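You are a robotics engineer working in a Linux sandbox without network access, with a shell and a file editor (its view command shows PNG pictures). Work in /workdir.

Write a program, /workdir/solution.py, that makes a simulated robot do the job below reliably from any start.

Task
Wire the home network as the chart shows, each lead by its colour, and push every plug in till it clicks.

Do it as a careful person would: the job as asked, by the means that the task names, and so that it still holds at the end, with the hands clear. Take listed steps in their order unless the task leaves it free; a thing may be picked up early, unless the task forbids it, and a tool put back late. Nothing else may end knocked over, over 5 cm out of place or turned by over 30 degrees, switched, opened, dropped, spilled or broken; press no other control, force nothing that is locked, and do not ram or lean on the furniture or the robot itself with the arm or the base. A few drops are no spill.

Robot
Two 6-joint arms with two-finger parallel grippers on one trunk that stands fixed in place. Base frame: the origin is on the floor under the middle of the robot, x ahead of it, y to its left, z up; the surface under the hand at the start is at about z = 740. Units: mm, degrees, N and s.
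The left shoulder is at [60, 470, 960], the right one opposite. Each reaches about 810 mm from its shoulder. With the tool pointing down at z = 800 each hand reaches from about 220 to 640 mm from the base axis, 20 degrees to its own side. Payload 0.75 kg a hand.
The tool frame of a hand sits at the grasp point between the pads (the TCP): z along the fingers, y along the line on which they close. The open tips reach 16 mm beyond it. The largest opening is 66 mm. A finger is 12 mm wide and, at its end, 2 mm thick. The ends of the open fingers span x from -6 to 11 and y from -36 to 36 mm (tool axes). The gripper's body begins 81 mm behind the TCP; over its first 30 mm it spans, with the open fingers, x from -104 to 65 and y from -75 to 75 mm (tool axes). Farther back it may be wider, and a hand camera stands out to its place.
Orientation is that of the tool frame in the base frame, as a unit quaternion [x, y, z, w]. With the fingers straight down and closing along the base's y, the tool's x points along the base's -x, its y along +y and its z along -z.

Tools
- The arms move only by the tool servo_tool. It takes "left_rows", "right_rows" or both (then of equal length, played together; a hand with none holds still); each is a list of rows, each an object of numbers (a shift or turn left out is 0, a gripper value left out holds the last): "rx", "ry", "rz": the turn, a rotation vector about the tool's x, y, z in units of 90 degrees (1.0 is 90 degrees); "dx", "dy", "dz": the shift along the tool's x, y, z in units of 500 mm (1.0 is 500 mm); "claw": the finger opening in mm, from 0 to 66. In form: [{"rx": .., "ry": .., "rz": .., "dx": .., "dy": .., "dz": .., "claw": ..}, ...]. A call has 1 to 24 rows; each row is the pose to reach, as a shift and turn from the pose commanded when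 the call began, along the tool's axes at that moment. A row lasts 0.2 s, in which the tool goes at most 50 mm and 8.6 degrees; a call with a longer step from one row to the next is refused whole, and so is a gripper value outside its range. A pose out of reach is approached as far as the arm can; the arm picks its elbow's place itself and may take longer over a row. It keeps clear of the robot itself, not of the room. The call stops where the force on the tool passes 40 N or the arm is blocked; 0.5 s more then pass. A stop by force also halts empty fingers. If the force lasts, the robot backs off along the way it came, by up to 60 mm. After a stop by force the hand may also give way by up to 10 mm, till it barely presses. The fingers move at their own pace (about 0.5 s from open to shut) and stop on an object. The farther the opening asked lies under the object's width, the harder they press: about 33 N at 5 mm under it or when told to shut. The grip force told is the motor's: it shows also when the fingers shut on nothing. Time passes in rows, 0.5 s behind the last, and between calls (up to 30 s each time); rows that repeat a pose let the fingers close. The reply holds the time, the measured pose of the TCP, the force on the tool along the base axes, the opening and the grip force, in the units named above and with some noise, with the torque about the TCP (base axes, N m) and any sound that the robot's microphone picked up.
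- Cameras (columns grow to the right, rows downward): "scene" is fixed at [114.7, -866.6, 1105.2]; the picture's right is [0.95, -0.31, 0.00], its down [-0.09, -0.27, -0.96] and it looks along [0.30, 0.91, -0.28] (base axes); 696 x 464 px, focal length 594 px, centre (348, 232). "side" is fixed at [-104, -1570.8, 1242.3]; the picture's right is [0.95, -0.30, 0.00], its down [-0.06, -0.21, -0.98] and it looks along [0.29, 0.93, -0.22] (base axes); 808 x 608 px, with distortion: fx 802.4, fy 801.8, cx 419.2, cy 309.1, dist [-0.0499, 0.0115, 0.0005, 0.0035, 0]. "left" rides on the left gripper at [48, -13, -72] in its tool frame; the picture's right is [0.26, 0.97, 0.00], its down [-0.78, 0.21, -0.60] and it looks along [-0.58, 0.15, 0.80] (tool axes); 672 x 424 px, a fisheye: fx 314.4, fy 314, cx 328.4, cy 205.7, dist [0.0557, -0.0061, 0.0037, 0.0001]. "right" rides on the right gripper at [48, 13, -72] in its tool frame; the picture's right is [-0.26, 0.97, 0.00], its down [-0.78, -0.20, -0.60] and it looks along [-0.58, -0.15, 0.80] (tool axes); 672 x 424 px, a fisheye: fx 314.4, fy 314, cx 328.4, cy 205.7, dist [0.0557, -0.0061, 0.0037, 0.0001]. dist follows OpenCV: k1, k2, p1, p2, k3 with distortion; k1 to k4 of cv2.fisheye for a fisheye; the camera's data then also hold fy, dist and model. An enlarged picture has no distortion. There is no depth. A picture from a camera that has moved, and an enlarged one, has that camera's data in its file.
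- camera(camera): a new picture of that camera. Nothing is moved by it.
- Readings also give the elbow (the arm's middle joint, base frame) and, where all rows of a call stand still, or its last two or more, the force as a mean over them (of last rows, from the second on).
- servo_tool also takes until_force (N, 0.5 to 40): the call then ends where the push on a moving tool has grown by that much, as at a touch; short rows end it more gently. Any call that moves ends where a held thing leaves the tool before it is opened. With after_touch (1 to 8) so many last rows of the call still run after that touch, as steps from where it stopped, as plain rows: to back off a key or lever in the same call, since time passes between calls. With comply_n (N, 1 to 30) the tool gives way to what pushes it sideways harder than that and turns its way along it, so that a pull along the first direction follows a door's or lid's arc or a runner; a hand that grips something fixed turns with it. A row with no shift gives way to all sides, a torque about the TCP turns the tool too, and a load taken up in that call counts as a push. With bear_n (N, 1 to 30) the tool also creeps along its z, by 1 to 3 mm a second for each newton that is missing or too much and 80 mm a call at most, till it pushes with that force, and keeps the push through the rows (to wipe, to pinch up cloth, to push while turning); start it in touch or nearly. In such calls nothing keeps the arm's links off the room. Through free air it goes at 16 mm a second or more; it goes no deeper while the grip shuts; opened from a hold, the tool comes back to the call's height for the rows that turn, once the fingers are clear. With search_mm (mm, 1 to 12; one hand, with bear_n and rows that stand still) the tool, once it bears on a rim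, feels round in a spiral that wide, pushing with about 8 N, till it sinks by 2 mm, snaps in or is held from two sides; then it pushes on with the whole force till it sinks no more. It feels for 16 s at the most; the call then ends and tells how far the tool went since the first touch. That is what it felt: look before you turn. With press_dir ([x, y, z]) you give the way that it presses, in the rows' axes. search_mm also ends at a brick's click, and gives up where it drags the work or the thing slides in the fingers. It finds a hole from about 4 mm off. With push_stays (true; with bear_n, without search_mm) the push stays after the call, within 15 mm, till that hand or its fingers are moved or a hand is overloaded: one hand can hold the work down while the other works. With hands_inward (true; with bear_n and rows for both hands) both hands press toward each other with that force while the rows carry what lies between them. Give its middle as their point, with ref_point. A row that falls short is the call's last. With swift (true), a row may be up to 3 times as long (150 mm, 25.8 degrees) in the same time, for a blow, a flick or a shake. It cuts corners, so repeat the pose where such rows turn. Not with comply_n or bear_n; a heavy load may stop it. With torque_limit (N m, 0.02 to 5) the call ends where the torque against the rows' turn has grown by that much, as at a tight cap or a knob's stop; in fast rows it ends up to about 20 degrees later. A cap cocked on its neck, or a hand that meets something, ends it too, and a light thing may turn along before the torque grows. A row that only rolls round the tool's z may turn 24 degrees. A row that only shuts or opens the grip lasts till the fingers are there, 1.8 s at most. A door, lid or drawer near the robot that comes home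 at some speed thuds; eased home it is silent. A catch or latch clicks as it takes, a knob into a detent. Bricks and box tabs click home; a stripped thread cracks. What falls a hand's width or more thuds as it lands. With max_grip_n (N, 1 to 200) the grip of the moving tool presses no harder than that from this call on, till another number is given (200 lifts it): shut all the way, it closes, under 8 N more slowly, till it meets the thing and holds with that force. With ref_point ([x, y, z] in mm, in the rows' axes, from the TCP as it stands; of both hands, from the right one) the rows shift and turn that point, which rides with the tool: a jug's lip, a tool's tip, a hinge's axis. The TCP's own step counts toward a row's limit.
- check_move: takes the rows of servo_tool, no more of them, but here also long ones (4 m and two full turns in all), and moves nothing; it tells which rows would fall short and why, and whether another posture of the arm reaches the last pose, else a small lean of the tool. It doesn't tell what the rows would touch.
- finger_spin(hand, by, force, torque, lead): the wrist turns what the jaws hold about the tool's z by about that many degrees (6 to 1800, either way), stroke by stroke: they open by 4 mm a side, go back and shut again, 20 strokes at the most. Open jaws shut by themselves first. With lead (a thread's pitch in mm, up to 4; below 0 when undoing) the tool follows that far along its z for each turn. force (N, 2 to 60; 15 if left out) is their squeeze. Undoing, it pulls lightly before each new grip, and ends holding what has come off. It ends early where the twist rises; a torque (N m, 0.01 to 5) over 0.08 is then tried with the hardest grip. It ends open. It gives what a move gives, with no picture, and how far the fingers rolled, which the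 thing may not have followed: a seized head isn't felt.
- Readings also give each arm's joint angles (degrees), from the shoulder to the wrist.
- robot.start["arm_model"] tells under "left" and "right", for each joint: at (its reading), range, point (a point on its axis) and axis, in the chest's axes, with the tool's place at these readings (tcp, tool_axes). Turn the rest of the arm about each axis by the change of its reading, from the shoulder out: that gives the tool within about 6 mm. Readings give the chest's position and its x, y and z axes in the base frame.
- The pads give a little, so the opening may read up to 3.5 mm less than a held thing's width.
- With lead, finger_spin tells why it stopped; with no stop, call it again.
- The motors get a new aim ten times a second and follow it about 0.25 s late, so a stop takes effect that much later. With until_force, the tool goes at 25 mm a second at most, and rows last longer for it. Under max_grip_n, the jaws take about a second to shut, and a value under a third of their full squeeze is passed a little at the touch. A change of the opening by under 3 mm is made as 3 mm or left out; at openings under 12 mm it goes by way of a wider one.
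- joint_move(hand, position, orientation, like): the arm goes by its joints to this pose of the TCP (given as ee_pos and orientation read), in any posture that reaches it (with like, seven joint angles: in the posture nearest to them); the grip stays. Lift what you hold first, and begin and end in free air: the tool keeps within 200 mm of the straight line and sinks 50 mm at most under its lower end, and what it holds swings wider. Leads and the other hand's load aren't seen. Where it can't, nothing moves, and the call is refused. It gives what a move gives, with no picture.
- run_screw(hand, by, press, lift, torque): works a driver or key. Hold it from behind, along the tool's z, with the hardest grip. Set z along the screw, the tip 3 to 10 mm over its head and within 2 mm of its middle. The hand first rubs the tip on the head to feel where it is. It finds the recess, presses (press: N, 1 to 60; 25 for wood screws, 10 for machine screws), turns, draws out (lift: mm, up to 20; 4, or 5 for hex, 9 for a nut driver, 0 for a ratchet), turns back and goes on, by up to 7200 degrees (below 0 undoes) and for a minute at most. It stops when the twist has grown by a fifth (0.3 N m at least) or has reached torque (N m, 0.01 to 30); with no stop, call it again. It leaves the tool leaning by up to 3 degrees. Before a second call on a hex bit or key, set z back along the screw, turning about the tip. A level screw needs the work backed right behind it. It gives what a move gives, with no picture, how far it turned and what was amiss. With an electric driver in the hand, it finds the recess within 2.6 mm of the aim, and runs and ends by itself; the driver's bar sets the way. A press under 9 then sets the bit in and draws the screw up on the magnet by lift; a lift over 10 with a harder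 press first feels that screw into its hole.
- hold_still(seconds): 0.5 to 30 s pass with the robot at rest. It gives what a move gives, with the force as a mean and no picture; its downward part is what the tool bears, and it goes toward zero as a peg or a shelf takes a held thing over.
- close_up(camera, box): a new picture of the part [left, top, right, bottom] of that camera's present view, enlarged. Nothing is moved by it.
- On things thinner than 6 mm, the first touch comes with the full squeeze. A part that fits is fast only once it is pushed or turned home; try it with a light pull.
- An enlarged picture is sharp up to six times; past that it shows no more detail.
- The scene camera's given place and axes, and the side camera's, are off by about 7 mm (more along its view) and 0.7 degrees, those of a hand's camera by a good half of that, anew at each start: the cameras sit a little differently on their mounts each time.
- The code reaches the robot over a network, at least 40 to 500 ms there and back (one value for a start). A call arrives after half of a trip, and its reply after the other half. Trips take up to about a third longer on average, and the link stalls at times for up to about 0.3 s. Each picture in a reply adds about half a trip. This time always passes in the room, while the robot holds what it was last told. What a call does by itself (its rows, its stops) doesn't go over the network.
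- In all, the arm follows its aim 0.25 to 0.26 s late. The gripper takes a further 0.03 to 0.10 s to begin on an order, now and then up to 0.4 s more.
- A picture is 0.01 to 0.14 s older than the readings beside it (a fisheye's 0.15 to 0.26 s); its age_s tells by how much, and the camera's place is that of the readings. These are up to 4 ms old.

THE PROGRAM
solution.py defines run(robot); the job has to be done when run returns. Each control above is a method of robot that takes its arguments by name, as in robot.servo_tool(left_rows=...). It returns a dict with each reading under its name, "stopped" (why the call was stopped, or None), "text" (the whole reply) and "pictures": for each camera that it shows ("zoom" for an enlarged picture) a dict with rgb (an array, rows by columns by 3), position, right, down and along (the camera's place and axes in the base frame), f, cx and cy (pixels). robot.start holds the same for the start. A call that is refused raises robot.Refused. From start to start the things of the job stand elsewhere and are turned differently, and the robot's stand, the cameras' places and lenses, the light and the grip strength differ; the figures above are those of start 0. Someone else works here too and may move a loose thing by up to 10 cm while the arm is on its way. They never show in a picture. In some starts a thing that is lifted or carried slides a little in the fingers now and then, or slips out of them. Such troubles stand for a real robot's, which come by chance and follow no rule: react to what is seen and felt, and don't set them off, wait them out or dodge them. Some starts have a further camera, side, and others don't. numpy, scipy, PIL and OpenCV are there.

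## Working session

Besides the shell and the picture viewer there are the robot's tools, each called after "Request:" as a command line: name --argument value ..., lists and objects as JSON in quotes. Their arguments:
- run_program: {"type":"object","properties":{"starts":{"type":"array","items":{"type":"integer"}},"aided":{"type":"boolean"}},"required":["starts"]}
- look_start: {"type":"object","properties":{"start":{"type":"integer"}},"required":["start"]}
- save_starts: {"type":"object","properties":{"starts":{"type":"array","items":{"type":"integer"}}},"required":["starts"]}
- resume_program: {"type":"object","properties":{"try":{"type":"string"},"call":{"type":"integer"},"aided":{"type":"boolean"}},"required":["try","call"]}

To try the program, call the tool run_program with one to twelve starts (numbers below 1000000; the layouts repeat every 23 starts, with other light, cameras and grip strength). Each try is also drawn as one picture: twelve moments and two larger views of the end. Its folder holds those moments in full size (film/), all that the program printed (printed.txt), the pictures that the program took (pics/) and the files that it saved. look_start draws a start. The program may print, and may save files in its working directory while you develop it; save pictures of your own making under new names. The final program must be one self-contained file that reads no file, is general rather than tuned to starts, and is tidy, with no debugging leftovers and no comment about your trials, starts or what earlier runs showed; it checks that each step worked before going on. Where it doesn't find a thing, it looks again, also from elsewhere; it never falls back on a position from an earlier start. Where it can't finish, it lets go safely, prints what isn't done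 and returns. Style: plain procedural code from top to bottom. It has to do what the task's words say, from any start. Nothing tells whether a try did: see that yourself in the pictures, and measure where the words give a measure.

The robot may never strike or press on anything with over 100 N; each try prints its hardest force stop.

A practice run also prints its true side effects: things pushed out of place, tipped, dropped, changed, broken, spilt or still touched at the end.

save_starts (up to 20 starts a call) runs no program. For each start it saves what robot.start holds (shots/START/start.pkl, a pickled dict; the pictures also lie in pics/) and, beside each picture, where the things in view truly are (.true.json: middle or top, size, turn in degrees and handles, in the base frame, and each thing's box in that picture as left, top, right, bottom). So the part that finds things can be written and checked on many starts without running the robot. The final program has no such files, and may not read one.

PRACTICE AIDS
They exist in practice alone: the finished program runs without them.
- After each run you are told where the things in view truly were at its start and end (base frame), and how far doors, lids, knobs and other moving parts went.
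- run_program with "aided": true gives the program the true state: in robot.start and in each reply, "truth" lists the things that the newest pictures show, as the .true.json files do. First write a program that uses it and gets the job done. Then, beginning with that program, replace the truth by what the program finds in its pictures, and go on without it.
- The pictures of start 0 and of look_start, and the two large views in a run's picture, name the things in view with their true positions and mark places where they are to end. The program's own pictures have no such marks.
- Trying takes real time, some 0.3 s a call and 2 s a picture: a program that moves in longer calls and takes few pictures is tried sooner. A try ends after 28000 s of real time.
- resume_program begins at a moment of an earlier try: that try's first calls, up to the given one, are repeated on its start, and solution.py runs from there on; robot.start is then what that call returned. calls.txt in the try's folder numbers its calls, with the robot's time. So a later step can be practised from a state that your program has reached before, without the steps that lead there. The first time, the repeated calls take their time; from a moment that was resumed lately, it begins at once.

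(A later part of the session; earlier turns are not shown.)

```bash
cd /workdir && ls -la . src dev runs && wc -l src/* && cat build.sh && cat src/a_geom.py src/b_finger.py
```

```text
.:
total 104
drwxr-xr-x 10 agent agent  4096 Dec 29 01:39 .
drwxr-xr-x 22 root  root   4096 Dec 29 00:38 ..
drwxr-xr-x  2 agent agent  4096 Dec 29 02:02 __pycache__
-rwxr-xr-x  1 agent agent   142 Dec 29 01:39 build.sh
drwxr-xr-x  2 agent agent  4096 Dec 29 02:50 dev
drwxr-xr-x  2 agent agent  4096 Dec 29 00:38 pics
drwxr-xr-x 19 agent agent  4096 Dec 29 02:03 runs
drwxr-xr-x 42 agent agent  4096 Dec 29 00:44 shots
-rw-r--r--  1 agent agent 60211 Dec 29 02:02 solution.py
drwxr-xr-x  2 agent agent  4096 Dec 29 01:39 src
drwxr-xr-x  3 agent agent  4096 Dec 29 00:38 start0
drwxr-xr-x  2 agent agent  4096 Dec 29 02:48 viz

dev:
total 399344
drwxr-xr-x  2 agent agent      4096 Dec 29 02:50 .
drwxr-xr-x 10 agent agent      4096 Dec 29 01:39 ..
-rw-r--r--  1 agent agent      2256 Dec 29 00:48 base.py
-rwxr-xr-x  1 agent agent       219 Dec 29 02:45 brief.sh
-rw-r--r--  1 agent agent      2017 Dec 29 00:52 cam.py
-rw-r--r--  1 agent agent      4448 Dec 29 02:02 debug.py
-rw-r--r--  1 agent agent      1410 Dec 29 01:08 e1.py
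-rw-r--r--  1 agent agent       531 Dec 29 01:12 e2.py
-rw-r--r--  1 agent agent      1480 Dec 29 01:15 e3.py
-rw-r--r--  1 agent agent      2759 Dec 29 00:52 edge.py
-rw-r--r--  1 agent agent      1677 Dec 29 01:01 errmodel.py
-rw-r--r--  1 agent agent      5330 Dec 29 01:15 exp.py
-rw-r--r--  1 agent agent      3732 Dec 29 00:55 fingerba.py
-rw-r--r--  1 agent agent       556 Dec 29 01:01 kin.py
-rw-r--r--  1 agent agent       508 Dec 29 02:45 last.py
-rw-r--r--  1 agent agent       604 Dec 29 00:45 mont.py
-rw-r--r--  1 agent agent       550 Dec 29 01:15 plot.py
-rw-r--r--  1 agent agent      1280 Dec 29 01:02 plugba.py
-rw-r--r--  1 agent agent      5583 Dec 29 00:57 row.py
-rw-r--r--  1 agent agent 114561746 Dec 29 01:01 rowba.pkl
-rw-r--r--  1 agent agent      5454 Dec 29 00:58 rowba.py
-rw-r--r--  1 agent agent 114561746 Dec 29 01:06 rowba2.pkl
-rw-r--r--  1 agent agent      5440 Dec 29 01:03 rowba2.py
-rw-r--r--  1 agent agent 179663302 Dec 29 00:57 rowdata.pkl
-rw-r--r--  1 agent agent       541 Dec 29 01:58 show.py
-rw-r--r--  1 agent agent       957 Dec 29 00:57 t_coarse.py
-rw-r--r--  1 agent agent      1797 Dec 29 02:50 t_plan.py
-rw-r--r--  1 agent agent      1212 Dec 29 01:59 tlib.py

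runs:
total 76
drwxr-xr-x 19 agent agent 4096 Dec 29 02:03 .
drwxr-xr-x 10 agent agent 4096 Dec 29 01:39 ..
drwxr-xr-x  4 agent agent 4096 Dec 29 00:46 003_start0
drwxr-xr-x  4 agent agent 4096 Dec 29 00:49 004_start0
drwxr-xr-x  4 agent agent 4096 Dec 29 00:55 005_start1
drwxr-xr-x  4 agent agent 4096 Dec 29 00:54 005_start11
drwxr-xr-x  4 agent agent 4096 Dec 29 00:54 005_start16
drwxr-xr-x  4 agent agent 4096 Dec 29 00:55 005_start20
drwxr-xr-x  4 agent agent 4096 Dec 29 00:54 005_start3
drwxr-xr-x  4 agent agent 4096 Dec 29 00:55 005_start6
drwxr-xr-x  4 agent agent 4096 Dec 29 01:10 006_start0
drwxr-xr-x  4 agent agent 4096 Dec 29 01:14 007_start0
drwxr-xr-x  4 agent agent 4096 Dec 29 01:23 008_start0
drwxr-xr-x  4 agent agent 4096 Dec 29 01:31 009_start0
drwxr-xr-x  4 agent agent 4096 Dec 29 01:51 010_start0
drwxr-xr-x  4 agent agent 4096 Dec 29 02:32 011_start0
drwxr-xr-x  4 agent agent 4096 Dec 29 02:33 011_start10
drwxr-xr-x  4 agent agent 4096 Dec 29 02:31 011_start3
drwxr-xr-x  4 agent agent 4096 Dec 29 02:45 011_start34

src:
total 80
drwxr-xr-x  2 agent agent  4096 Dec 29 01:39 .
drwxr-xr-x 10 agent agent  4096 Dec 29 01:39 ..
-rw-r--r--  1 agent agent  4601 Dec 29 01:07 a_geom.py
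-rw-r--r--  1 agent agent  2716 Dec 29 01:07 b_finger.py
-rw-r--r--  1 agent agent  8875 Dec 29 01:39 c_row.py
-rw-r--r--  1 agent agent  1030 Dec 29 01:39 d_colour.py
-rw-r--r--  1 agent agent  8467 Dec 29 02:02 e_plug.py
-rw-r--r--  1 agent agent 10444 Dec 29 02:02 f_arm.py
-rw-r--r--  1 agent agent 10781 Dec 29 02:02 g_work.py
-rw-r--r--  1 agent agent  5865 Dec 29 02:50 h_plan.py
  133 src/a_geom.py
   61 src/b_finger.py
  184 src/c_row.py
   21 src/d_colour.py
  164 src/e_plug.py
  231 src/f_arm.py
  247 src/g_work.py
  120 src/h_plan.py
 1161 total
#!/bin/sh
cd /workdir; cat src/[a-z]_*.py > solution.py
[ "$1" = final ] || cat dev/debug.py >> solution.py
python3 -m py_compile solution.py
import cv2
import numpy as np
from scipy.ndimage import gaussian_filter1d
from scipy.spatial.transform import Rotation

X, Y, Z = np.eye(3)
DOWN = np.diag([-1.0, 1.0, -1.0])


def unit(v):
    v = np.asarray(v, float)
    return v / np.maximum(np.linalg.norm(v, axis=-1, keepdims=True), 1e-9)


def turn(degrees):
    return Rotation.from_rotvec(degrees, degrees=True).as_matrix()


def angles(R):
    return Rotation.from_matrix(R).as_rotvec(degrees=True)


def orthonormal(R):
    u, _, vt = np.linalg.svd(R)
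    return u @ vt


def tool_axes(pitch, yaw=0.0):
    """Fingers straight down, swung forward by pitch, then turned about the vertical by yaw."""
    return turn(Z * yaw) @ turn(-Y * pitch) @ DOWN


def shifted(pose, x):
    """A pose (axes, place) after a shift x[:3] and a turn x[3:] about its own origin."""
    return turn(x[3:]) @ pose[0], pose[1] + x[:3]


def chain(a, b):
    return a[0] @ b[0], a[0] @ b[1] + a[1]


def inverse(a):
    return a[0].T, -a[0].T @ a[1]


def jacobian(f, x, eps=1e-3):
    r = f(x)
    return r, np.stack([(f(x + eps * e) - r) / eps for e in np.eye(len(x))], -1)


def least_squares(f, x, rounds):
    for _ in range(rounds):
        r, J = jacobian(f, x)
        x = x - np.linalg.solve(J.T @ J + 1e-6 * np.eye(len(x)), J.T @ r)
    return x


def pixels(pic, Q):
    """Pixels of points given in the camera's own axes."""
    x, y, z = Q[..., 0], Q[..., 1], Q[..., 2]
    if pic.get("model") == "fisheye":
        r = np.hypot(x, y) + 1e-9
        t = np.arctan2(r, z)
        s = t * np.polyval(list(pic["dist"][::-1]) + [1], t * t) / r
    else:
        s = 1 / np.maximum(z, 1e-3)
    return np.stack([pic["f"] * x * s + pic["cx"] - 0.5, pic.get("fy", pic["f"]) * y * s + pic["cy"] - 0.5], -1)


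def project(pic, pose, P):
    return pixels(pic, (np.asarray(P, float) - pose[1]) @ pose[0])


def rays(pic, uv):
    """Unit rays of pixels, in the camera's own axes."""
    a = (uv[..., 0] + 0.5 - pic["cx"]) / pic["f"]
    b = (uv[..., 1] + 0.5 - pic["cy"]) / pic.get("fy", pic["f"])
    if pic.get("model") != "fisheye":
        return unit(np.stack([a, b, np.ones_like(a)], -1))
    r = np.hypot(a, b) + 1e-9
    t = r
    for _ in range(12):
        t = r / np.polyval(list(pic["dist"][::-1]) + [1], t * t)
    return np.stack([a / r * np.sin(t), b / r * np.sin(t), np.cos(t)], -1)


def sample(img, uv, mode=cv2.INTER_LINEAR, outside=None):
    m = uv.reshape(-1, uv.shape[-2], 2).astype(np.float32)
    border = cv2.BORDER_REPLICATE if outside is None else cv2.BORDER_CONSTANT
    out = cv2.remap(img, m[..., 0], m[..., 1], mode, borderMode=border, borderValue=outside or 0)
    return out.reshape(uv.shape[:-1] + img.shape[2:])


def find_edges(img, uv, normal, polarity, reach, blur=1.0):
    """Offset along each normal to the best edge within reach, and its strength."""
    s = np.arange(-reach - 3, reach + 3.01, 0.5)
    along = np.c_[-normal[:, 1], normal[:, 0]]
    line = uv[:, None] + s[None, :, None] * normal[:, None]
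    profile = sum(sample(img, line + k * along[:, None]) for k in (-1, 0, 1)) / 3
    g = gaussian_filter1d(profile, 2 * blur, axis=1, order=1) * 2
    polarity = np.broadcast_to(polarity, len(uv))[:, None]
    if g.ndim == 3:
        g = np.sqrt((g ** 2).mean(2)) * (g.mean(2) * polarity >= 0)
    else:
        g = np.where(polarity == 0, abs(g), g * polarity)
    peak = (g >= np.roll(g, 1, 1)) & (g > np.roll(g, -1, 1)) & (abs(s) <= reach)
    score = np.where(peak, g * np.exp(-0.5 * (s / reach) ** 2), 0)
    k = np.clip(score.argmax(1), 1, len(s) - 2)
    i = np.arange(len(k))
    a, b, c = g[i, k - 1], g[i, k], g[i, k + 1]
    offset = s[k] + 0.5 * np.clip(0.5 * (a - c) / np.minimum(a - 2 * b + c, -1e-6), -1, 1)
    return offset, np.where(score[i, k] > 0, b, 0)


def fill_hull(mask, pic, Q):
    """Paint the outline of the convex body with corners Q (camera axes) into mask."""
    d = unit(Q)
    mid = unit(d.mean(0))
    e1 = unit(np.cross(mid, Y))
    flat = np.c_[d @ e1, d @ np.cross(mid, e1)] / np.maximum(d @ mid, 0.05)[:, None]
    hull = Q[cv2.convexHull(flat.astype(np.float32), returnPoints=False)[:, 0]]
    f = np.linspace(0, 1, 8)[None, :, None]
    ring = (hull[:, None] * (1 - f) + np.roll(hull, -1, 0)[:, None] * f).reshape(-1, 3)
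    if pic.get("model") != "fisheye":
        ring[:, 2] = np.maximum(ring[:, 2], 2)
    cv2.fillPoly(mask, [np.round(np.clip(pixels(pic, ring), -9000, 9000)).astype(np.int32)], 1)


def grow(mask, radius):
    k = 2 * int(round(radius)) + 1
    return cv2.dilate(mask.astype(np.uint8), cv2.getStructuringElement(cv2.MORPH_ELLIPSE, (k, k))) > 0


# Outline of a finger in the tool frame (y from its inner face): from, to, samples, side of the picture it faces.
FINGER_EDGES = [((9.7, 4.39, 11), (16.85, 20.2, -25), 16, 1),
                ((6.4, -0.07, 16.2), (1.4, -0.07, 16.2), 5, -1),
                ((-3.5, 0.61, 9), (-21.55, 5.66, -40), 16, -1)]
FINGER_PARTS = [[(8.7, 0, 16.3), (8.7, 2.2, 16.3), (-0.9, 0, 16.3), (-0.9, 2.2, 16.3), (-29, 7.6, -60),
                 (19, 4, -38), (19.5, 26, -38), (-29, 30, -60)],
                [(19, 3, -38), (19, 30, -38), (26, 5, -47), (26, 32, -47), (27, 32, -57), (27, 6, -57),
                 (22, 32, -72), (20, 6, -72), (-29, 7.6, -60), (-29, 8, -72), (-29, 32, -72)]]


def given_pose(pic):
    axes = np.array([pic["right"], pic["down"], pic["along"]], float).T
    return orthonormal(axes), np.array(pic["position"], float)


def finger_outline(pic, mount, gap):
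    places, normals = [], []
    for side in (-1, 1):
        for a, b, count, facing in FINGER_EDGES:
            P = np.linspace(a, b, count)
            P[:, 1] = side * (P[:, 1] + gap / 2)
            uv = project(pic, mount, P)
            d = unit(project(pic, mount, P + 0.5 * unit(P[-1] - P[0])) - uv)
            places.append(uv)
            normals.append(np.c_[d[:, 1], -d[:, 0]] * facing * side)
    return np.vstack(places), np.vstack(normals)


def calibrate_mount(pic, mount, gap):
    """The camera's true place on the hand, from the outline of the fingers."""
    img = 100 * np.log(cv2.cvtColor(pic["rgb"], cv2.COLOR_RGB2GRAY).astype(np.float32) + 40)
    x = np.zeros(6)
    for reach in (30, 15, 6, 3, 2):
        uv, n = finger_outline(pic, shifted(mount, x), gap)
        offset, strength = find_edges(img, uv, n, 1, reach)
        found = uv + n * offset[:, None]

        def miss(x):
            return ((finger_outline(pic, shifted(mount, x), gap)[0] - found) * n).sum(1) / max(reach / 6, 0.3)

        for _ in range(4):
            w = (strength > 8) / np.sqrt(1 + miss(x) ** 2)
            x = least_squares(lambda x: np.r_[miss(x) * w, x / [3, 3, 4, 0.3, 0.3, 0.3]], x, 1)
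    return shifted(mount, x)


def finger_mask(pic, mount, gap, margin=3):
    """Where the picture shows the hand's own fingers, or nothing at all."""
    mask = np.zeros(pic["rgb"].shape[:2], np.uint8)
    for side in (-1, 1):
        for part in FINGER_PARTS:
            P = np.array(part, float)
            P[:, 1] = side * (P[:, 1] + gap / 2)
            fill_hull(mask, pic, (P - mount[1]) @ mount[0])
    mask = grow(mask, margin * pic["f"] / 314)
    if pic.get("model") == "fisheye":
        v, u = np.mgrid[:mask.shape[0], :mask.shape[1]]
        mask |= np.hypot(u - pic["cx"], v - pic["cy"]) > 1.18 * pic["f"]
    return mask
```

```bash
cd /workdir && cat src/c_row.py src/d_colour.py src/e_plug.py
```

```text
# The row of devices. Its frame is the frame of the whole job: x = 0 on the fronts, y = 0 in the middle of the
# router, z = 0 on the table.
SOCKET_NAMES = ["modem LINE", "modem LAN", "router WAN", "router 1", "router 2", "router 3",
                "backup drive", "phone adapter", "doorbell hub"]
SOCKET_Z = 33.0
SOCKETS = np.array([[0, y, SOCKET_Z] for y in (240, 180, 75, 25, -25, -75, -180, -285, -385)])
ON_DARK_CASE = np.array([0, 0, 1, 1, 1, 1, 1, 0, 0], bool)
CASES = [(325, 395, 56), (145, 275, 61.6), (-110, 110, 61.6), (-222.5, -137.5, 76.7), (-325, -245, 61.6),
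         (-425, -345, 61.6)]
CASE_FRONT, CASE_BACK, CASE_BOTTOM, CASE_ROUNDING = 0.5, 85.0, 12.4, 3.2


def socket_marks(pic, pose, mask):
    """Dark holes in lighter frames, seen on the plane of the fronts."""
    y, z = np.arange(620, -620, -1.0), np.arange(150, -80, -1.0)
    uv = project(pic, pose, np.stack(np.broadcast_arrays(0.0, y[None], z[:, None]), -1))
    grey = cv2.cvtColor(pic["rgb"], cv2.COLOR_RGB2GRAY).astype(np.float32)
    img = np.log(sample(grey, uv) + 25)
    seen = sample((~mask).astype(np.uint8), uv, cv2.INTER_NEAREST, 0)

    def mean(w, h, right=0, down=0):
        return np.roll(cv2.blur(img, (w, h)), (-down, -right), (0, 1))

    frame = np.array([mean(3, 9, -9), mean(3, 9, 9), mean(13, 3, 0, -7), mean(13, 3, 0, 7)])
    collar = np.array([mean(5, 9, -7), mean(5, 9, 7), mean(9, 3, 0, -6), mean(9, 3, 0, 6)])
    score = np.maximum(frame.min(0) - mean(9, 5) - 0.5 * np.ptp(frame, axis=0),
                       collar.min(0) - mean(3, 3) - np.ptp(collar, axis=0))
    score *= cv2.erode(seen, np.ones((15, 19), np.uint8), borderValue=0)
    i, j = np.nonzero((score == cv2.dilate(score, np.ones((15, 15), np.uint8))) & (score > 0.12))
    best = np.argsort(-score[i, j])[:14]
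    i, j = i[best], j[best]
    dark = np.minimum(mean(3, 9, -15), mean(3, 9, 15))[i, j] - frame.mean(0)[i, j] < -0.15
    return np.c_[y[j], z[i]], uv[i, j], score[i, j], dark


def match_sockets(pic, pose, mask, doubt):
    """The few camera poses that best explain the socket marks."""
    yz, uv, score, dark = socket_marks(pic, pose, mask)
    fits = dark[:, None] == ON_DARK_CASE[None]

    def expected(x):
        return project(pic, shifted(pose, x), SOCKETS)

    matches = []
    for mark, socket in zip(*np.nonzero(fits)):
        if abs(yz[mark, 0] - SOCKETS[socket, 1]) > 3 * doubt[1] + 70 or abs(yz[mark, 1] - SOCKET_Z) > 85:
            continue
        marks, sockets, x = [mark], [socket], np.zeros(6)
        x[1] = SOCKETS[socket, 1] - yz[mark, 0]

        def miss(x):
            return np.r_[(expected(x)[sockets] - uv[marks]).ravel() / 1.5, x / doubt]

        while True:
            x = least_squares(miss, x, 3)
            u, J = jacobian(expected, x)
            known = np.diag(doubt ** -2) + np.einsum("kia,kib->ab", J[sockets], J[sockets]) / 1.5 ** 2
            spread = J @ np.linalg.inv(known) @ J.transpose(0, 2, 1) + 4 * np.eye(2)
            d = uv[:, None] - u[None]
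            far = np.einsum("aki,kij,akj->ak", d, np.linalg.inv(spread), d)
            far[~fits] = far[marks] = far[:, sockets] = 99
            if far.min() > 9:
                break
            a, k = np.unravel_index(far.argmin(), far.shape)
            marks.append(a)
            sockets.append(k)
        total = (20 * np.minimum(score[marks], 0.5) + 4).sum() - (miss(x) ** 2).sum()
        matches.append((total, x))
    best = []
    for total, x in sorted(matches, key=lambda m: -m[0]):
        if total > 0 and len(best) < 3 and all(np.linalg.norm(x[:3] - other[:3]) > 8 for other in best):
            best.append(x)
    return [shifted(pose, x) for x in best]


def row_edges(eye, filled):
    """Samples on the row's visible edges: place, direction, outward normal, polarity, weight, spread."""
    out = []

    def add(a, b, count, normal, polarity, weight, spread, rounding=0.0):
        P, t = np.linspace(a, b, count), unit(np.subtract(b, a))
        n = np.tile(normal, (count, 1))
        if rounding:
            n = unit(np.cross(t, P - eye))
            n *= np.sign(n @ normal)[:, None]
        out.append(np.c_[P + rounding * n, np.tile(t, (count, 1)), n, np.tile([polarity, weight, spread], (count, 1))])

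    for k, (_, y, z) in enumerate(SOCKETS):
        rings = [(11.15, 9.15, -1, 1.0) if ON_DARK_CASE[k] else (11.15, 9.15, 1, 0.7)]
        if k > 0 and k not in filled:
            rings.append((6.5, 4.5, 1, 1.0))
        for w, h, polarity, weight in rings:
            for s in (-1, 1):
                if k not in filled or s > 0:
                    add((0, y - w + 2, z + s * h), (0, y + w - 2, z + s * h), 5, s * Z, polarity, weight, 0.3)
                if k not in filled:
                    add((0, y + s * w, z - h + 2), (0, y + s * w, z + h - 2), 4, s * Y, polarity, weight, 0.3)
    r, m = CASE_ROUNDING, 7
    front, back, bottom = CASE_FRONT + r, CASE_BACK - r, CASE_BOTTOM
    for y0, y1, top in CASES:
        count = int((y1 - y0) / 13)
        add((front, y0 + m, bottom + r), (front, y1 - m, bottom + r), count, -X - Z, 0, 0.3, 0.5, r)
        if eye[2] > top + 8:
            add((back, y0 + m, top - r), (back, y1 - m, top - r), count, X + Z, 0, 0.6, 0.5, r)
        for y, s in ((y0 + r, -1), (y1 - r, 1)):
            beside = (eye[1] - y) * s
            if beside < -2:
                add((front, y, bottom + m), (front, y, top - m), 5, s * Y - X, 0, 0.6, 0.5, r)
                if eye[2] > top + 8:
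                    add((m, y, top - r), (back - m, y, top - r), 6, s * Y + Z, 0, 0.6, 0.5, r)
            if beside > 28:
                add((back, y, bottom + m), (back, y, top - m), 4, s * Y + X, 0, 0.6, 0.5, r)
    E = np.vstack(out)
    d = E[:, :3] - eye
    for y0, y1, top in CASES:
        a, b = ([2, y0 + 2, 14] - eye) / d, ([CASE_BACK - 2, y1 - 2, top - 2] - eye) / d
        enter, leave = np.minimum(a, b).max(1), np.maximum(a, b).min(1)
        E[(enter < leave) & (enter < 0.97), 10] = 0
    E = E[E[:, 10] > 0]
    return E[:, :3], E[:, 3:6], E[:, 6:9], E[:, 9], E[:, 10], E[:, 11]


def in_view(mask, uv, border=4):
    h, w = mask.shape
    u, v = np.round(uv).astype(int).T
    ok = (u > border) & (u < w - 1 - border) & (v > border) & (v < h - 1 - border)
    ok[ok] = ~mask[v[ok], u[ok]]
    return ok


def fit_row(shots, pose, prior, doubt, filled, reaches):
    """Refine a camera pose on the row's edges in its shots (picture, mask).

    Gives the pose, the number of edge samples that fit and their share.
    """
    hits, share = 0, 0.0
    for reach in reaches:
        P, T, N, polarity, weight, spread = row_edges(pose[1], filled)
        samples = []
        for pic, mask in shots:
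            zoom = pic["f"] / 314
            uv = project(pic, pose, P)
            t = unit(project(pic, pose, P + 0.2 * T) - uv)
            n = np.c_[t[:, 1], -t[:, 0]]
            scale = ((project(pic, pose, P + 0.2 * N) - uv) * n).sum(1) / 0.2
            n *= np.sign(scale)[:, None]
            ok = in_view(mask, uv) & ((P - pose[1]) @ pose[0][:, 2] > 10) & ((abs(scale) > 0.6) | (polarity == 0))
            if ok.sum() < 4:
                continue
            offset, strength = find_edges(pic["rgb"].astype(np.float32), uv[ok], n[ok], polarity[ok],
                                          reach * zoom, 0.8 * zoom ** 0.5)
            near = np.clip(200 / np.linalg.norm(P[ok] - pose[1], axis=1), 0, 1)
            trust = weight[ok] * near * np.clip(strength / 6, 0, 1) * (strength > 2)
            samples.append((pic, P[ok], n[ok], uv[ok] + n[ok] * offset[:, None], trust, spread[ok] * zoom ** 0.6))
        if sum(len(s[1]) for s in samples) < 12:
            return pose, 0, 0.0
        trust = np.concatenate([s[4] for s in samples])

        def miss(x):
            return np.concatenate([((project(pic, shifted(pose, x), Q) - found) * n).sum(1) / width
                                   for pic, Q, n, found, _, width in samples]) / max(1, reach / 2)

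        def stray(x):
            R, p = shifted(pose, x)
            return np.r_[p - prior[1], angles(R @ prior[0].T)] / doubt

        x = np.zeros(6)
        for _ in range(3):
            w = 0.5 * trust / np.sqrt(1 + miss(x) ** 2)
            x = least_squares(lambda x: np.r_[miss(x) * w, stray(x)], x, 1)
        good = (abs(miss(x)) < 2.2) & (trust > 0)
        hits, share = int(good.sum()), float(good.mean())
        pose = shifted(pose, x)
    return pose, hits, share


def locate(shots, prior, doubt, filled):
    """The camera's pose in the row's frame: the best of the guesses, each refined on the edges."""
    guesses = [prior] + match_sockets(shots[0][0], prior, shots[0][1], doubt)
    fits = [fit_row(shots[:1], guess, prior, doubt, filled, (8, 5, 3, 2)) for guess in guesses]
    best = max(fits, key=lambda fit: fit[1] * fit[2])
    return fit_row(shots, best[0], prior, doubt, filled, (2, 1.5))


COLOURS = ["white", "yellow", "blue", "green", "red"]


def lead_strengths(rgb, table):
    """For each lead colour a picture that is near 0 on the table and near 1 on that lead; and the brightness."""
    img = rgb.astype(np.float32)
    wood = img[table & (img[..., 0] > img[..., 1]) & (img[..., 1] > 1.08 * img[..., 2])]
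    if len(wood) < 500:
        wood = img[table] if table.any() else img.reshape(-1, 3)
    wood = np.median(wood[wood[:, 1] >= np.median(wood[:, 1])], axis=0) + 1
    r, g, b = np.moveaxis(img / wood, 2, 0)
    headroom = float(np.clip((255 / wood[2] - 1) / 0.9, 0.22, 1))
    gain = 1 / max(headroom, 0.6)
    lead = {"white": np.minimum(b - r, 2.5 * (r - 0.42 * b)) / (0.55 * headroom),
            "yellow": (np.minimum(r, g) - b) * gain / 0.8,
            "blue": np.minimum(b - 1.6 * r, 1.6 * (b - g)) * gain / 1.1 + 0.15,
            "green": np.minimum(g - r, 2.0 * (g - b)) * gain / 0.65,
            "red": (r - np.maximum(g, b)) * gain / 0.7}
    return lead, np.maximum(np.maximum(r, g), b)


# A plug in its own frame: x toward the nose, z up.
BODY_BACK, BODY_FRONT, BODY_HALF, BODY_ROUNDING = -14.0, 12.0, 7.5, 2.0
BOOT_END, BOOT_RADII = -24.0, (4.75, 3.0)
NOSE_TIP = 24.0
NOSE_TIPS = {colour: NOSE_TIP - 3 * (colour == "white") for colour in COLOURS}


def plug_outline(eye):
    """Samples on the outline of body and boot as seen from eye: place, direction and outward normal."""
    r = BODY_ROUNDING
    half = np.array([(BODY_FRONT - BODY_BACK) / 2, BODY_HALF, BODY_HALF]) - r
    middle = X * (BODY_FRONT + BODY_BACK) / 2
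    out = []
    for t, a, b in ((X, Y, Z), (Y, Z, X), (Z, X, Y)):
        length = half @ t - 0.5
        for u, v in ((a, b), (-a, b), (a, -b), (-a, -b)):
            centre = middle + half * (u + v)
            n = unit(np.cross(t, centre - eye))
            n *= np.sign(n @ (u + v))
            if min(n @ u, n @ v) > -0.03:
                s = np.linspace(-length, length, int(length) + 1)[:, None]
                out.append(np.c_[centre + r * n + s * t, np.tile(np.r_[t, n], (len(s), 1))])
    slope = (BOOT_RADII[0] - BOOT_RADII[1]) / (BODY_BACK - BOOT_END)
    lean = slope * (eye[0] - BODY_BACK + BOOT_RADII[0] / slope) / np.hypot(eye[1], eye[2])
    if abs(lean) < 0.95:
        for side in (-1, 1):
            phi = np.arctan2(eye[2], eye[1]) + side * np.arccos(lean)
            n = np.array([0, np.cos(phi), np.sin(phi)])
            P = np.linspace(X * BODY_BACK + BOOT_RADII[0] * n, X * BOOT_END + BOOT_RADII[1] * n, 9)[1:-1]
            out.append(np.c_[P, np.tile(np.r_[unit(P[0] - P[-1]), unit(n - slope * X)], (len(P), 1))])
    E = np.vstack(out)
    E = E[~meets_plug(eye, E[:, :3] + 0.8 * E[:, 6:])]
    return E[:, :3], E[:, 3:6], E[:, 6:]


def meets_plug(eye, P):
    """Whether the sight lines from eye through the points P meet the body, the boot or the lead's first bit."""
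    d = P - eye
    d[abs(d) < 1e-6] = 1e-6
    half = BODY_HALF - 0.4 * BODY_ROUNDING
    a, b = ([BODY_BACK + 0.5, -half, -half] - eye) / d, ([BODY_FRONT - 0.5, half, half] - eye) / d
    hit = np.minimum(a, b).max(1) < np.maximum(a, b).min(1)
    x = np.linspace(BODY_BACK, BOOT_END - 20, 32)
    radius = np.interp(x, [BOOT_END - 1, BOOT_END, BODY_BACK], [2.5, BOOT_RADII[1], BOOT_RADII[0]])
    across = np.linalg.norm(np.cross((x[:, None] * X - eye)[None], unit(d)[:, None]), axis=2)
    return hit | (across < radius).any(1)


def fit_plug(views, colour, plug, prior, doubt, reaches):
    """Refine a plug's pose on its outline in the views. Gives the pose and the share of the outline that fits.

    The doubt about the prior is given along and about the prior's own axes, the reaches in mm.
    """
    share = 0.0
    for reach in reaches:
        samples = []
        for view in views:
            pic, camera = view["pic"], view["camera"]
            local = chain(inverse(plug), camera)
            P, T, N = plug_outline(local[1])
            uv = project(pic, local, P)
            t = unit(project(pic, local, P + 0.2 * T) - uv)
            n = np.c_[t[:, 1], -t[:, 0]]
            scale = ((project(pic, local, P + 0.2 * N) - uv) * n).sum(1) / 0.2
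            n *= np.sign(scale)[:, None]
            scale = float(np.median(abs(scale)))
            ok = in_view(view["mask"], uv)
            if ok.sum() < 8:
                continue
            P, uv, n = P[ok], uv[ok], n[ok]
            blur = max(0.8, 0.25 * scale)
            offset, strength = find_edges(view["hue"][colour], uv, n, -1, max(reach * scale, 1.5), blur)
            strength = np.clip((strength * np.hypot(blur, 1.2) - 0.04) / 0.08, 0, 1)
            samples.append((pic, camera, P, n, uv + n * offset[:, None], strength, scale))
        if not samples:
            return plug, 0.0
        spread = np.concatenate([np.full(len(s[2]), max(reach / 5, 0.15, 0.3 / s[6])) for s in samples])
        strength = np.concatenate([s[5] for s in samples])
        leeway = np.concatenate([np.full(len(s[2]), 0.3 + 0.9 / s[6]) for s in samples])

        def miss(x):
            back = inverse(shifted(plug, x))
            return np.concatenate([((project(pic, chain(back, camera), P) - found) * n).sum(1) / scale
                                   for pic, camera, P, n, found, _, scale in samples]) / spread

        def stray(x):
            R, p = chain(inverse(prior), shifted(plug, x))
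            return np.r_[p, angles(R)] / doubt

        x = np.zeros(6)
        for _ in range(3):
            w = 0.5 * strength / np.sqrt(1 + miss(x) ** 2)
            x = least_squares(lambda x: np.r_[miss(x) * w, stray(x)], x, 1)
        share = float((strength * (abs(miss(x)) * spread < leeway)).mean())
        plug = shifted(plug, x)
    return plug, share


def plug_score(view, colour, plug, shifts):
    """How well the plug, moved by each of the shifts, explains the lead's colour in the view."""
    R, p = plug
    P, _, N = plug_outline(R.T @ (view["camera"][1] - p))
    boot = np.linspace(X * (BODY_BACK - 4), X * (BOOT_END - 8), 6)
    nose = np.array([[x, y, 4.0] for x in (NOSE_TIP - 2, NOSE_TIP + 3) for y in (-3, 0, 3)])
    points = np.vstack([P - 1.6 * N, P + 1.6 * N, boot, nose]) @ R.T + p
    uv = project(view["pic"], view["camera"], points[None] + shifts[:, None])
    value = sample(view["presence"][colour], uv, outside=0.4)
    k = len(P)
    return (value[:, :k].mean(1) - value[:, k:2 * k].mean(1)
            + 0.25 * (value[:, 2 * k:-len(nose)].mean(1) - value[:, -len(nose):].mean(1)))


def make_view(pic, camera, mask, table):
    """A picture with its camera's pose and the lead colours found in it."""
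    lead, brightness = lead_strengths(pic["rgb"], table & ~mask)
    zoom = pic["f"] / 314
    soft = {c: cv2.GaussianBlur(lead[c], (0, 0), 0.7 * zoom ** 0.5) for c in COLOURS}
    coloured = {c: soft[c] > 0.35 for c in COLOURS[1:]}
    soft["white"][grow(coloured["blue"] | coloured["green"], 2 * zoom ** 0.5)] = 0
    presence = {}
    for c in COLOURS:
        unknown = mask | np.any([m for k, m in coloured.items() if k != c], axis=0)
        presence[c] = np.where(unknown, np.float32(0.4), np.clip((soft[c] - 0.15) / 0.5, 0, 1))
    hue = {c: lead[c] * (2.0 if c in ("white", "blue") else 1.3) / (brightness + 0.15) for c in COLOURS}
    return {"pic": pic, "camera": camera, "mask": mask, "hue": hue, "soft": soft, "presence": presence}


def table_pixels(pic, camera):
    """The pixels that look onto the table in front of the row."""
    h, w = pic["rgb"].shape[:2]
    d = rays(pic, np.stack(np.meshgrid(np.arange(0, w, 4.0), np.arange(0, h, 4.0)), -1)) @ camera[0].T
    P = camera[1] - d * (camera[1][2] / np.minimum(d[..., 2:], -1e-3))
    on = (P[..., 0] > -235) & (P[..., 0] < -15) & (abs(P[..., 1]) < 600)
    return cv2.resize(on.astype(np.uint8), (w, h), interpolation=cv2.INTER_NEAREST) > 0


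def find_plugs(view, colour):
    """The plugs of a colour that lie on the table in this view, best first: pose and score."""
    pic, camera = view["pic"], view["camera"]
    x, y = np.arange(-330.0, -14.0), np.round(camera[1][1]) + np.arange(-400.0, 400.0)
    grid = np.stack(np.broadcast_arrays(x[:, None], y[None], BODY_HALF), -1)
    uv = project(pic, camera, grid)
    top = sample(np.where(view["mask"], 0, np.clip(view["soft"][colour], 0, 0.7) / 0.7), uv, outside=0)
    top[np.linalg.norm(grid - camera[1], axis=2) > min(2.6 * camera[1][2], 420) + 40] = 0
    blob = cv2.GaussianBlur(top, (0, 0), 4.5)
    thick = blob - 0.7 * cv2.GaussianBlur(top, (0, 0), 14)
    i, j = np.nonzero((thick == cv2.dilate(thick, np.ones((13, 13), np.uint8))) & (blob > 0.45) & (thick > 0.25))
    shifts = np.array([[a, b, 0] for a in np.arange(-7.5, 8, 1.5) for b in np.arange(-7.5, 8, 1.5)])
    found = []
    for k in np.argsort(-thick[i, j])[:6]:
        best = (-1, None)
        for yaw in range(0, 360, 10):
            plug = (turn(Z * yaw), grid[i[k], j[k]])
            score = plug_score(view, colour, plug, shifts)
            if score.max() > best[0]:
                best = (score.max(), (plug[0], plug[1] + shifts[score.argmax()]))
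        plug, share = fit_plug([view], colour, best[1], best[1], np.array([5, 5, 0.7, 2, 2, 15]), (2.5, 1.5, 1.0))
        found.append({"colour": colour, "pose": plug, "share": share,
                      "score": float(plug_score(view, colour, plug, np.zeros((1, 3)))[0])})
    found.sort(key=lambda f: -f["score"])
    return [f for k, f in enumerate(found)
            if all(np.linalg.norm(f["pose"][1] - g["pose"][1]) > 12 for g in found[:k])]
```

```bash
cd /workdir && cat src/f_arm.py
```

```text
TABLE_HEIGHT = 740.0
CARRY_HEIGHT = 80.0
FREE_HEIGHT = 120.0


def note(hand, reply):
    name = hand["name"]
    hand["read"] = (Rotation.from_quat(reply[name + "_orientation"]).as_matrix(), np.array(reply[name + "_ee_pos"], float))
    hand["gap"] = reply[name + "_finger_gap"]
    hand["force"] = np.array(reply[name + "_force"], float)


def make_hand(robot, name):
    """What is known of one arm. Its readings give the tool's pose in the row's frame by a turn and a shift."""
    model = robot.start["arm_model"][name]
    chest = np.array(robot.start["chest position"], float)
    shoulder, elbow, wrist, tcp = (np.array(p, float) for p in (*(model["point"][k] for k in (1, 3, 5)), model["tcp"]))
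    hand = {"robot": robot, "name": name, "side": 1 if name == "left" else -1, "shoulder": chest + shoulder,
            "links": np.linalg.norm([elbow - shoulder, wrist - elbow, tcp - wrist], axis=1),
            "turn": np.eye(3), "shift": np.array([-500.0, 0, -TABLE_HEIGHT]), "held": None}
    note(hand, robot.start)
    pic = robot.start["pictures"][name]
    hand["mount"] = calibrate_mount(pic, chain(inverse(hand["read"]), given_pose(pic)), hand["gap"])
    return hand


def tool_pose(hand):
    return hand["turn"] @ hand["read"][0], hand["read"][1] + hand["shift"]


def lookout(hand, x, y, z, pitch, yaw=0):
    """A tool pose given in the base frame, y toward the hand's own side and yaw away from it, in the row's frame."""
    return hand["turn"] @ tool_axes(pitch, -yaw * hand["side"]), np.array([x, y * hand["side"], z]) + hand["shift"]


def strain(hand, pose):
    """How awkward a tool pose is for the arm; infinite where it is out of reach."""
    R, p = hand["turn"].T @ pose[0], pose[1] - hand["shift"]
    upper, fore, last = hand["links"]
    span = p - last * R[:, 2] - hand["shoulder"]
    length = np.linalg.norm(span)
    slack = upper + fore - length
    if slack < 14 or length < 150 or span[0] < 40:
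        return np.inf
    side = unit(np.cross(Z, span))
    dip = np.degrees(np.arccos((fore ** 2 + length ** 2 - upper ** 2) / (2 * fore * length)))
    forearm = turn(side * dip) @ span / length
    M = np.c_[np.cross(side, forearm), side, forearm].T @ R
    roll, bend, spin = np.degrees([np.arctan2(M[1, 2], M[0, 2]), np.arccos(M[2, 2]), np.arctan2(M[2, 1], -M[2, 0])])
    if abs(spin) > 163 or abs(roll) > 135 or bend > 115:
        return np.inf
    return (max(0, 55 - slack) / 25) ** 2 + (max(0, 24 - bend) / 12) ** 2 + (max(0, abs(roll) - 70) / 30) ** 2


def send(hand, rows, **options):
    reply = hand["robot"].servo_tool(**{hand["name"] + "_rows": rows}, **options)
    note(hand, reply)
    return reply


def follow(hand, ends, pace):
    """Move the tool in one call through the ends (shift and turn, in the row's axes). False where it was stopped."""
    R = tool_pose(hand)[0]
    rows, last = [], np.zeros(6)
    for end in ends:
        count = int(max(1, np.ceil(np.linalg.norm((end - last)[:3]) / pace), np.ceil(np.linalg.norm((end - last)[3:]) / 6)))
        for x in np.linspace(last, end, count + 1)[1:]:
            rows.append(dict(zip(("dx", "dy", "dz", "rx", "ry", "rz"), np.r_[x[:3] @ R / 500, x[3:] @ R / 90].tolist())))
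        last = end
    return not send(hand, rows + rows[-1:])["stopped"]


def nudge(hand, shift, spin=(0, 0, 0), pace=30.0):
    """Shift and turn the tool, both given in the row's axes. False where it was stopped."""
    parts = int(max(np.linalg.norm(shift) / pace, np.linalg.norm(spin) / 6) / 22) + 1
    return all(follow(hand, [np.r_[shift, spin] / parts], pace) for _ in range(parts))


def offset_to(hand, pose):
    R, p = tool_pose(hand)
    return pose[1] - p, angles(pose[0] @ R.T)


def go(hand, pose, within, tries=3, pace=30.0):
    """Bring the tool near a pose, making up for the joints' give. False where it was stopped."""
    for k in range(tries):
        shift, spin = offset_to(hand, pose)
        if np.linalg.norm(spin) < max(1.0, within / 3):
            if np.linalg.norm(shift) < within:
                break
            spin = spin * (k == 0)
        if not nudge(hand, shift, spin, pace):
            return False
    return True


def swing(hand, shift, spin, back):
    """A small move that arrives from the side back. The joints' friction then leaves the same lag each time."""
    pace = max(9.0, np.linalg.norm(shift + back) / 12)
    return follow(hand, [np.r_[shift + back, spin], np.r_[shift, spin]], pace)


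def approach(hand, pose, back, within, tries=4):
    """Bring the tool exactly to a pose that is near, arriving from the side back. False where it was stopped."""
    for k in range(tries):
        shift, spin = offset_to(hand, pose)
        askew = k == 0 or np.linalg.norm(spin) > 1.3
        if not askew and np.linalg.norm(shift) < within:
            break
        if not swing(hand, shift, spin * askew, back):
            return False
    return True


def travel(hand, pose, height, within=6.0, pace=40.0):
    """Go to a pose without sinking under height on the way there. False where it was stopped."""
    R, p = tool_pose(hand)
    if p[2] < height - 12 and not go(hand, (R, np.r_[p[:2], height]), 12, 2, min(pace, 20)):
        return False
    if pose[1][2] < height - 12 and not go(hand, (pose[0], np.r_[pose[1][:2], height]), 12, 2, pace):
        return False
    return go(hand, pose, within, 3, pace)


def set_fingers(hand, opening):
    send(hand, [{"claw": float(opening)}] * 3)


def take_picture(hand, around=None, size=200):
    """A picture of the hand's camera, or an enlarged one around a point of the row's frame."""
    if around is None:
        hand["lens"] = hand["robot"].camera(camera=hand["name"])["pictures"][hand["name"]]
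        return hand["lens"]
    h, w = hand["lens"]["rgb"].shape[:2]
    uv = project(hand["lens"], chain(tool_pose(hand), hand["mount"]), around)
    left, top = np.clip(uv - size / 2, 0, [w - size, h - size]).astype(int).tolist()
    return hand["robot"].close_up(camera=hand["name"], box=[left, top, left + size, top + size])["pictures"]["zoom"]


def hand_view(hand, pic):
    camera = chain(tool_pose(hand), hand["mount"])
    mask = finger_mask(pic, hand["mount"], hand["gap"] + 1.2 * (hand["gap"] < 18), 1.5)
    return make_view(pic, camera, mask, table_pixels(pic, camera))


def row_mask(hand, pic):
    """What hides the row in a picture: the fingers, the held plug and whatever has a lead's colour."""
    mask = finger_mask(pic, hand["mount"], hand["gap"]).astype(np.uint8)
    rgb = cv2.blur(pic["rgb"], (3, 3)).astype(np.float32)
    mask |= (rgb.min(2) < 0.27 * rgb.max(2)) & (rgb.max(2) > 90)
    if hand["held"] is not None:
        R, p = chain(inverse(hand["mount"]), hand["held"])
        for x0, x1, half in ((BODY_BACK, BODY_FRONT, BODY_HALF), (0, NOSE_TIP, 5), (-60, 0, 4.5)):
            corners = np.array([[x, y, z] for x in (x0, x1) for y in (-half, half) for z in (-half, half)])
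            fill_hull(mask, pic, corners @ R.T + p)
    return grow(mask, 1.5 * pic["f"] / 314)


def look(hand, filled, doubt=(5, 5, 5, 1.5, 1.5, 1.5), around=None, size=200, least=30):
    """Take a picture, and an enlarged one if asked, and correct the tool's pose on the row where that is seen."""
    pics = [take_picture(hand)]
    if around is not None:
        pics.append(take_picture(hand, around, size))
    prior = chain(tool_pose(hand), hand["mount"])
    camera, hits, share = locate([(pic, row_mask(hand, pic)) for pic in pics], prior, np.array(doubt, float), filled)
    located = hits >= least and share > 0.6
    if located:
        R, p = chain(camera, inverse(hand["mount"]))
        hand["turn"], hand["shift"] = R @ hand["read"][0].T, p - hand["read"][1]
    return pics, located


def park(hand):
    """Open fingers, high up on the hand's own side."""
    travel(hand, lookout(hand, 290, 310, 1000, 0), FREE_HEIGHT, 15, 45)
    if hand["gap"] < 60:
        set_fingers(hand, 66)


def find_row(hands):
    """Find where the row of devices stands, for each hand in turn."""
    doubt = (30, 90, 10, 3, 3, 3)
    for hand in hands:
        park(hand)
    for hand in hands:
        for place in ((340, 90, 900, 30), (320, 200, 920, 25), (300, 40, 950, 25), (360, 140, 860, 32)):
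            travel(hand, lookout(hand, *place), FREE_HEIGHT, 12)
            located = look(hand, [], doubt, least=110)[1]
            if located:
                break
        park(hand)
        if not located:
            return False
        hands[-1]["shift"] = hand["shift"].copy()
        doubt = (12, 12, 10, 3, 3, 3)
    return True


def chart_order(pic, camera):
    """The colours of the eight coloured lead ends on the chart, from left to right; None where they don't show."""
    y, z = np.arange(480, -480, -1.5)[None], np.arange(250, 50, -2.0)[:, None]
    votes = {}
    for slope in (-0.08, 0, 0.08):
        plane = np.stack(np.broadcast_arrays(190 + 0.45 * z, y, z + slope * y), -1)
        img = cv2.blur(sample(pic["rgb"], project(pic, camera, plane), outside=0).astype(np.float32), (1, 3)) + 8
        paper = cv2.morphologyEx(img, cv2.MORPH_CLOSE, np.ones((1, 15), np.uint8))
        r, g, b = np.moveaxis(img / paper, 2, 0)
        ink = np.array([np.minimum(r, g) - b, b - np.maximum(r, g), 1.5 * (g - np.maximum(r, b)), r - np.maximum(g, b)])
        strength = ink.max(0) * (paper.min(2) > 0.6 * paper.max(2))
        peaks = (strength > 0.16) & (strength == cv2.dilate(strength, np.ones((1, 11), np.uint8)))
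        for line, ends in zip(ink.argmax(0), peaks):
            if np.bincount(line[ends], minlength=4).tolist() == [2] * 4:
                order = tuple(COLOURS[1 + k] for k in line[ends])
                votes[order] = votes.get(order, 0) + 1
    best = max(votes, key=votes.get, default=None)
    return best if best and votes[best] >= max(5, 0.8 * sum(votes.values())) else None


def read_chart(hands):
    """For each lead colour its sockets. The chart lists the sockets in the row's own order; white takes the first."""
    for place in ((400, 190, 1020, 58, 22), (440, 100, 1040, 50, 0), (430, 120, 980, 62, 10)):
        for hand in hands:
            travel(hand, lookout(hand, *place), FREE_HEIGHT, 15)
            pic = take_picture(hand)
            order = chart_order(pic, chain(tool_pose(hand), hand["mount"]))
            park(hand)
            if order:
                return {c: [k for k, end in enumerate(("white",) + order) if end == c] for c in COLOURS}
    return None
```

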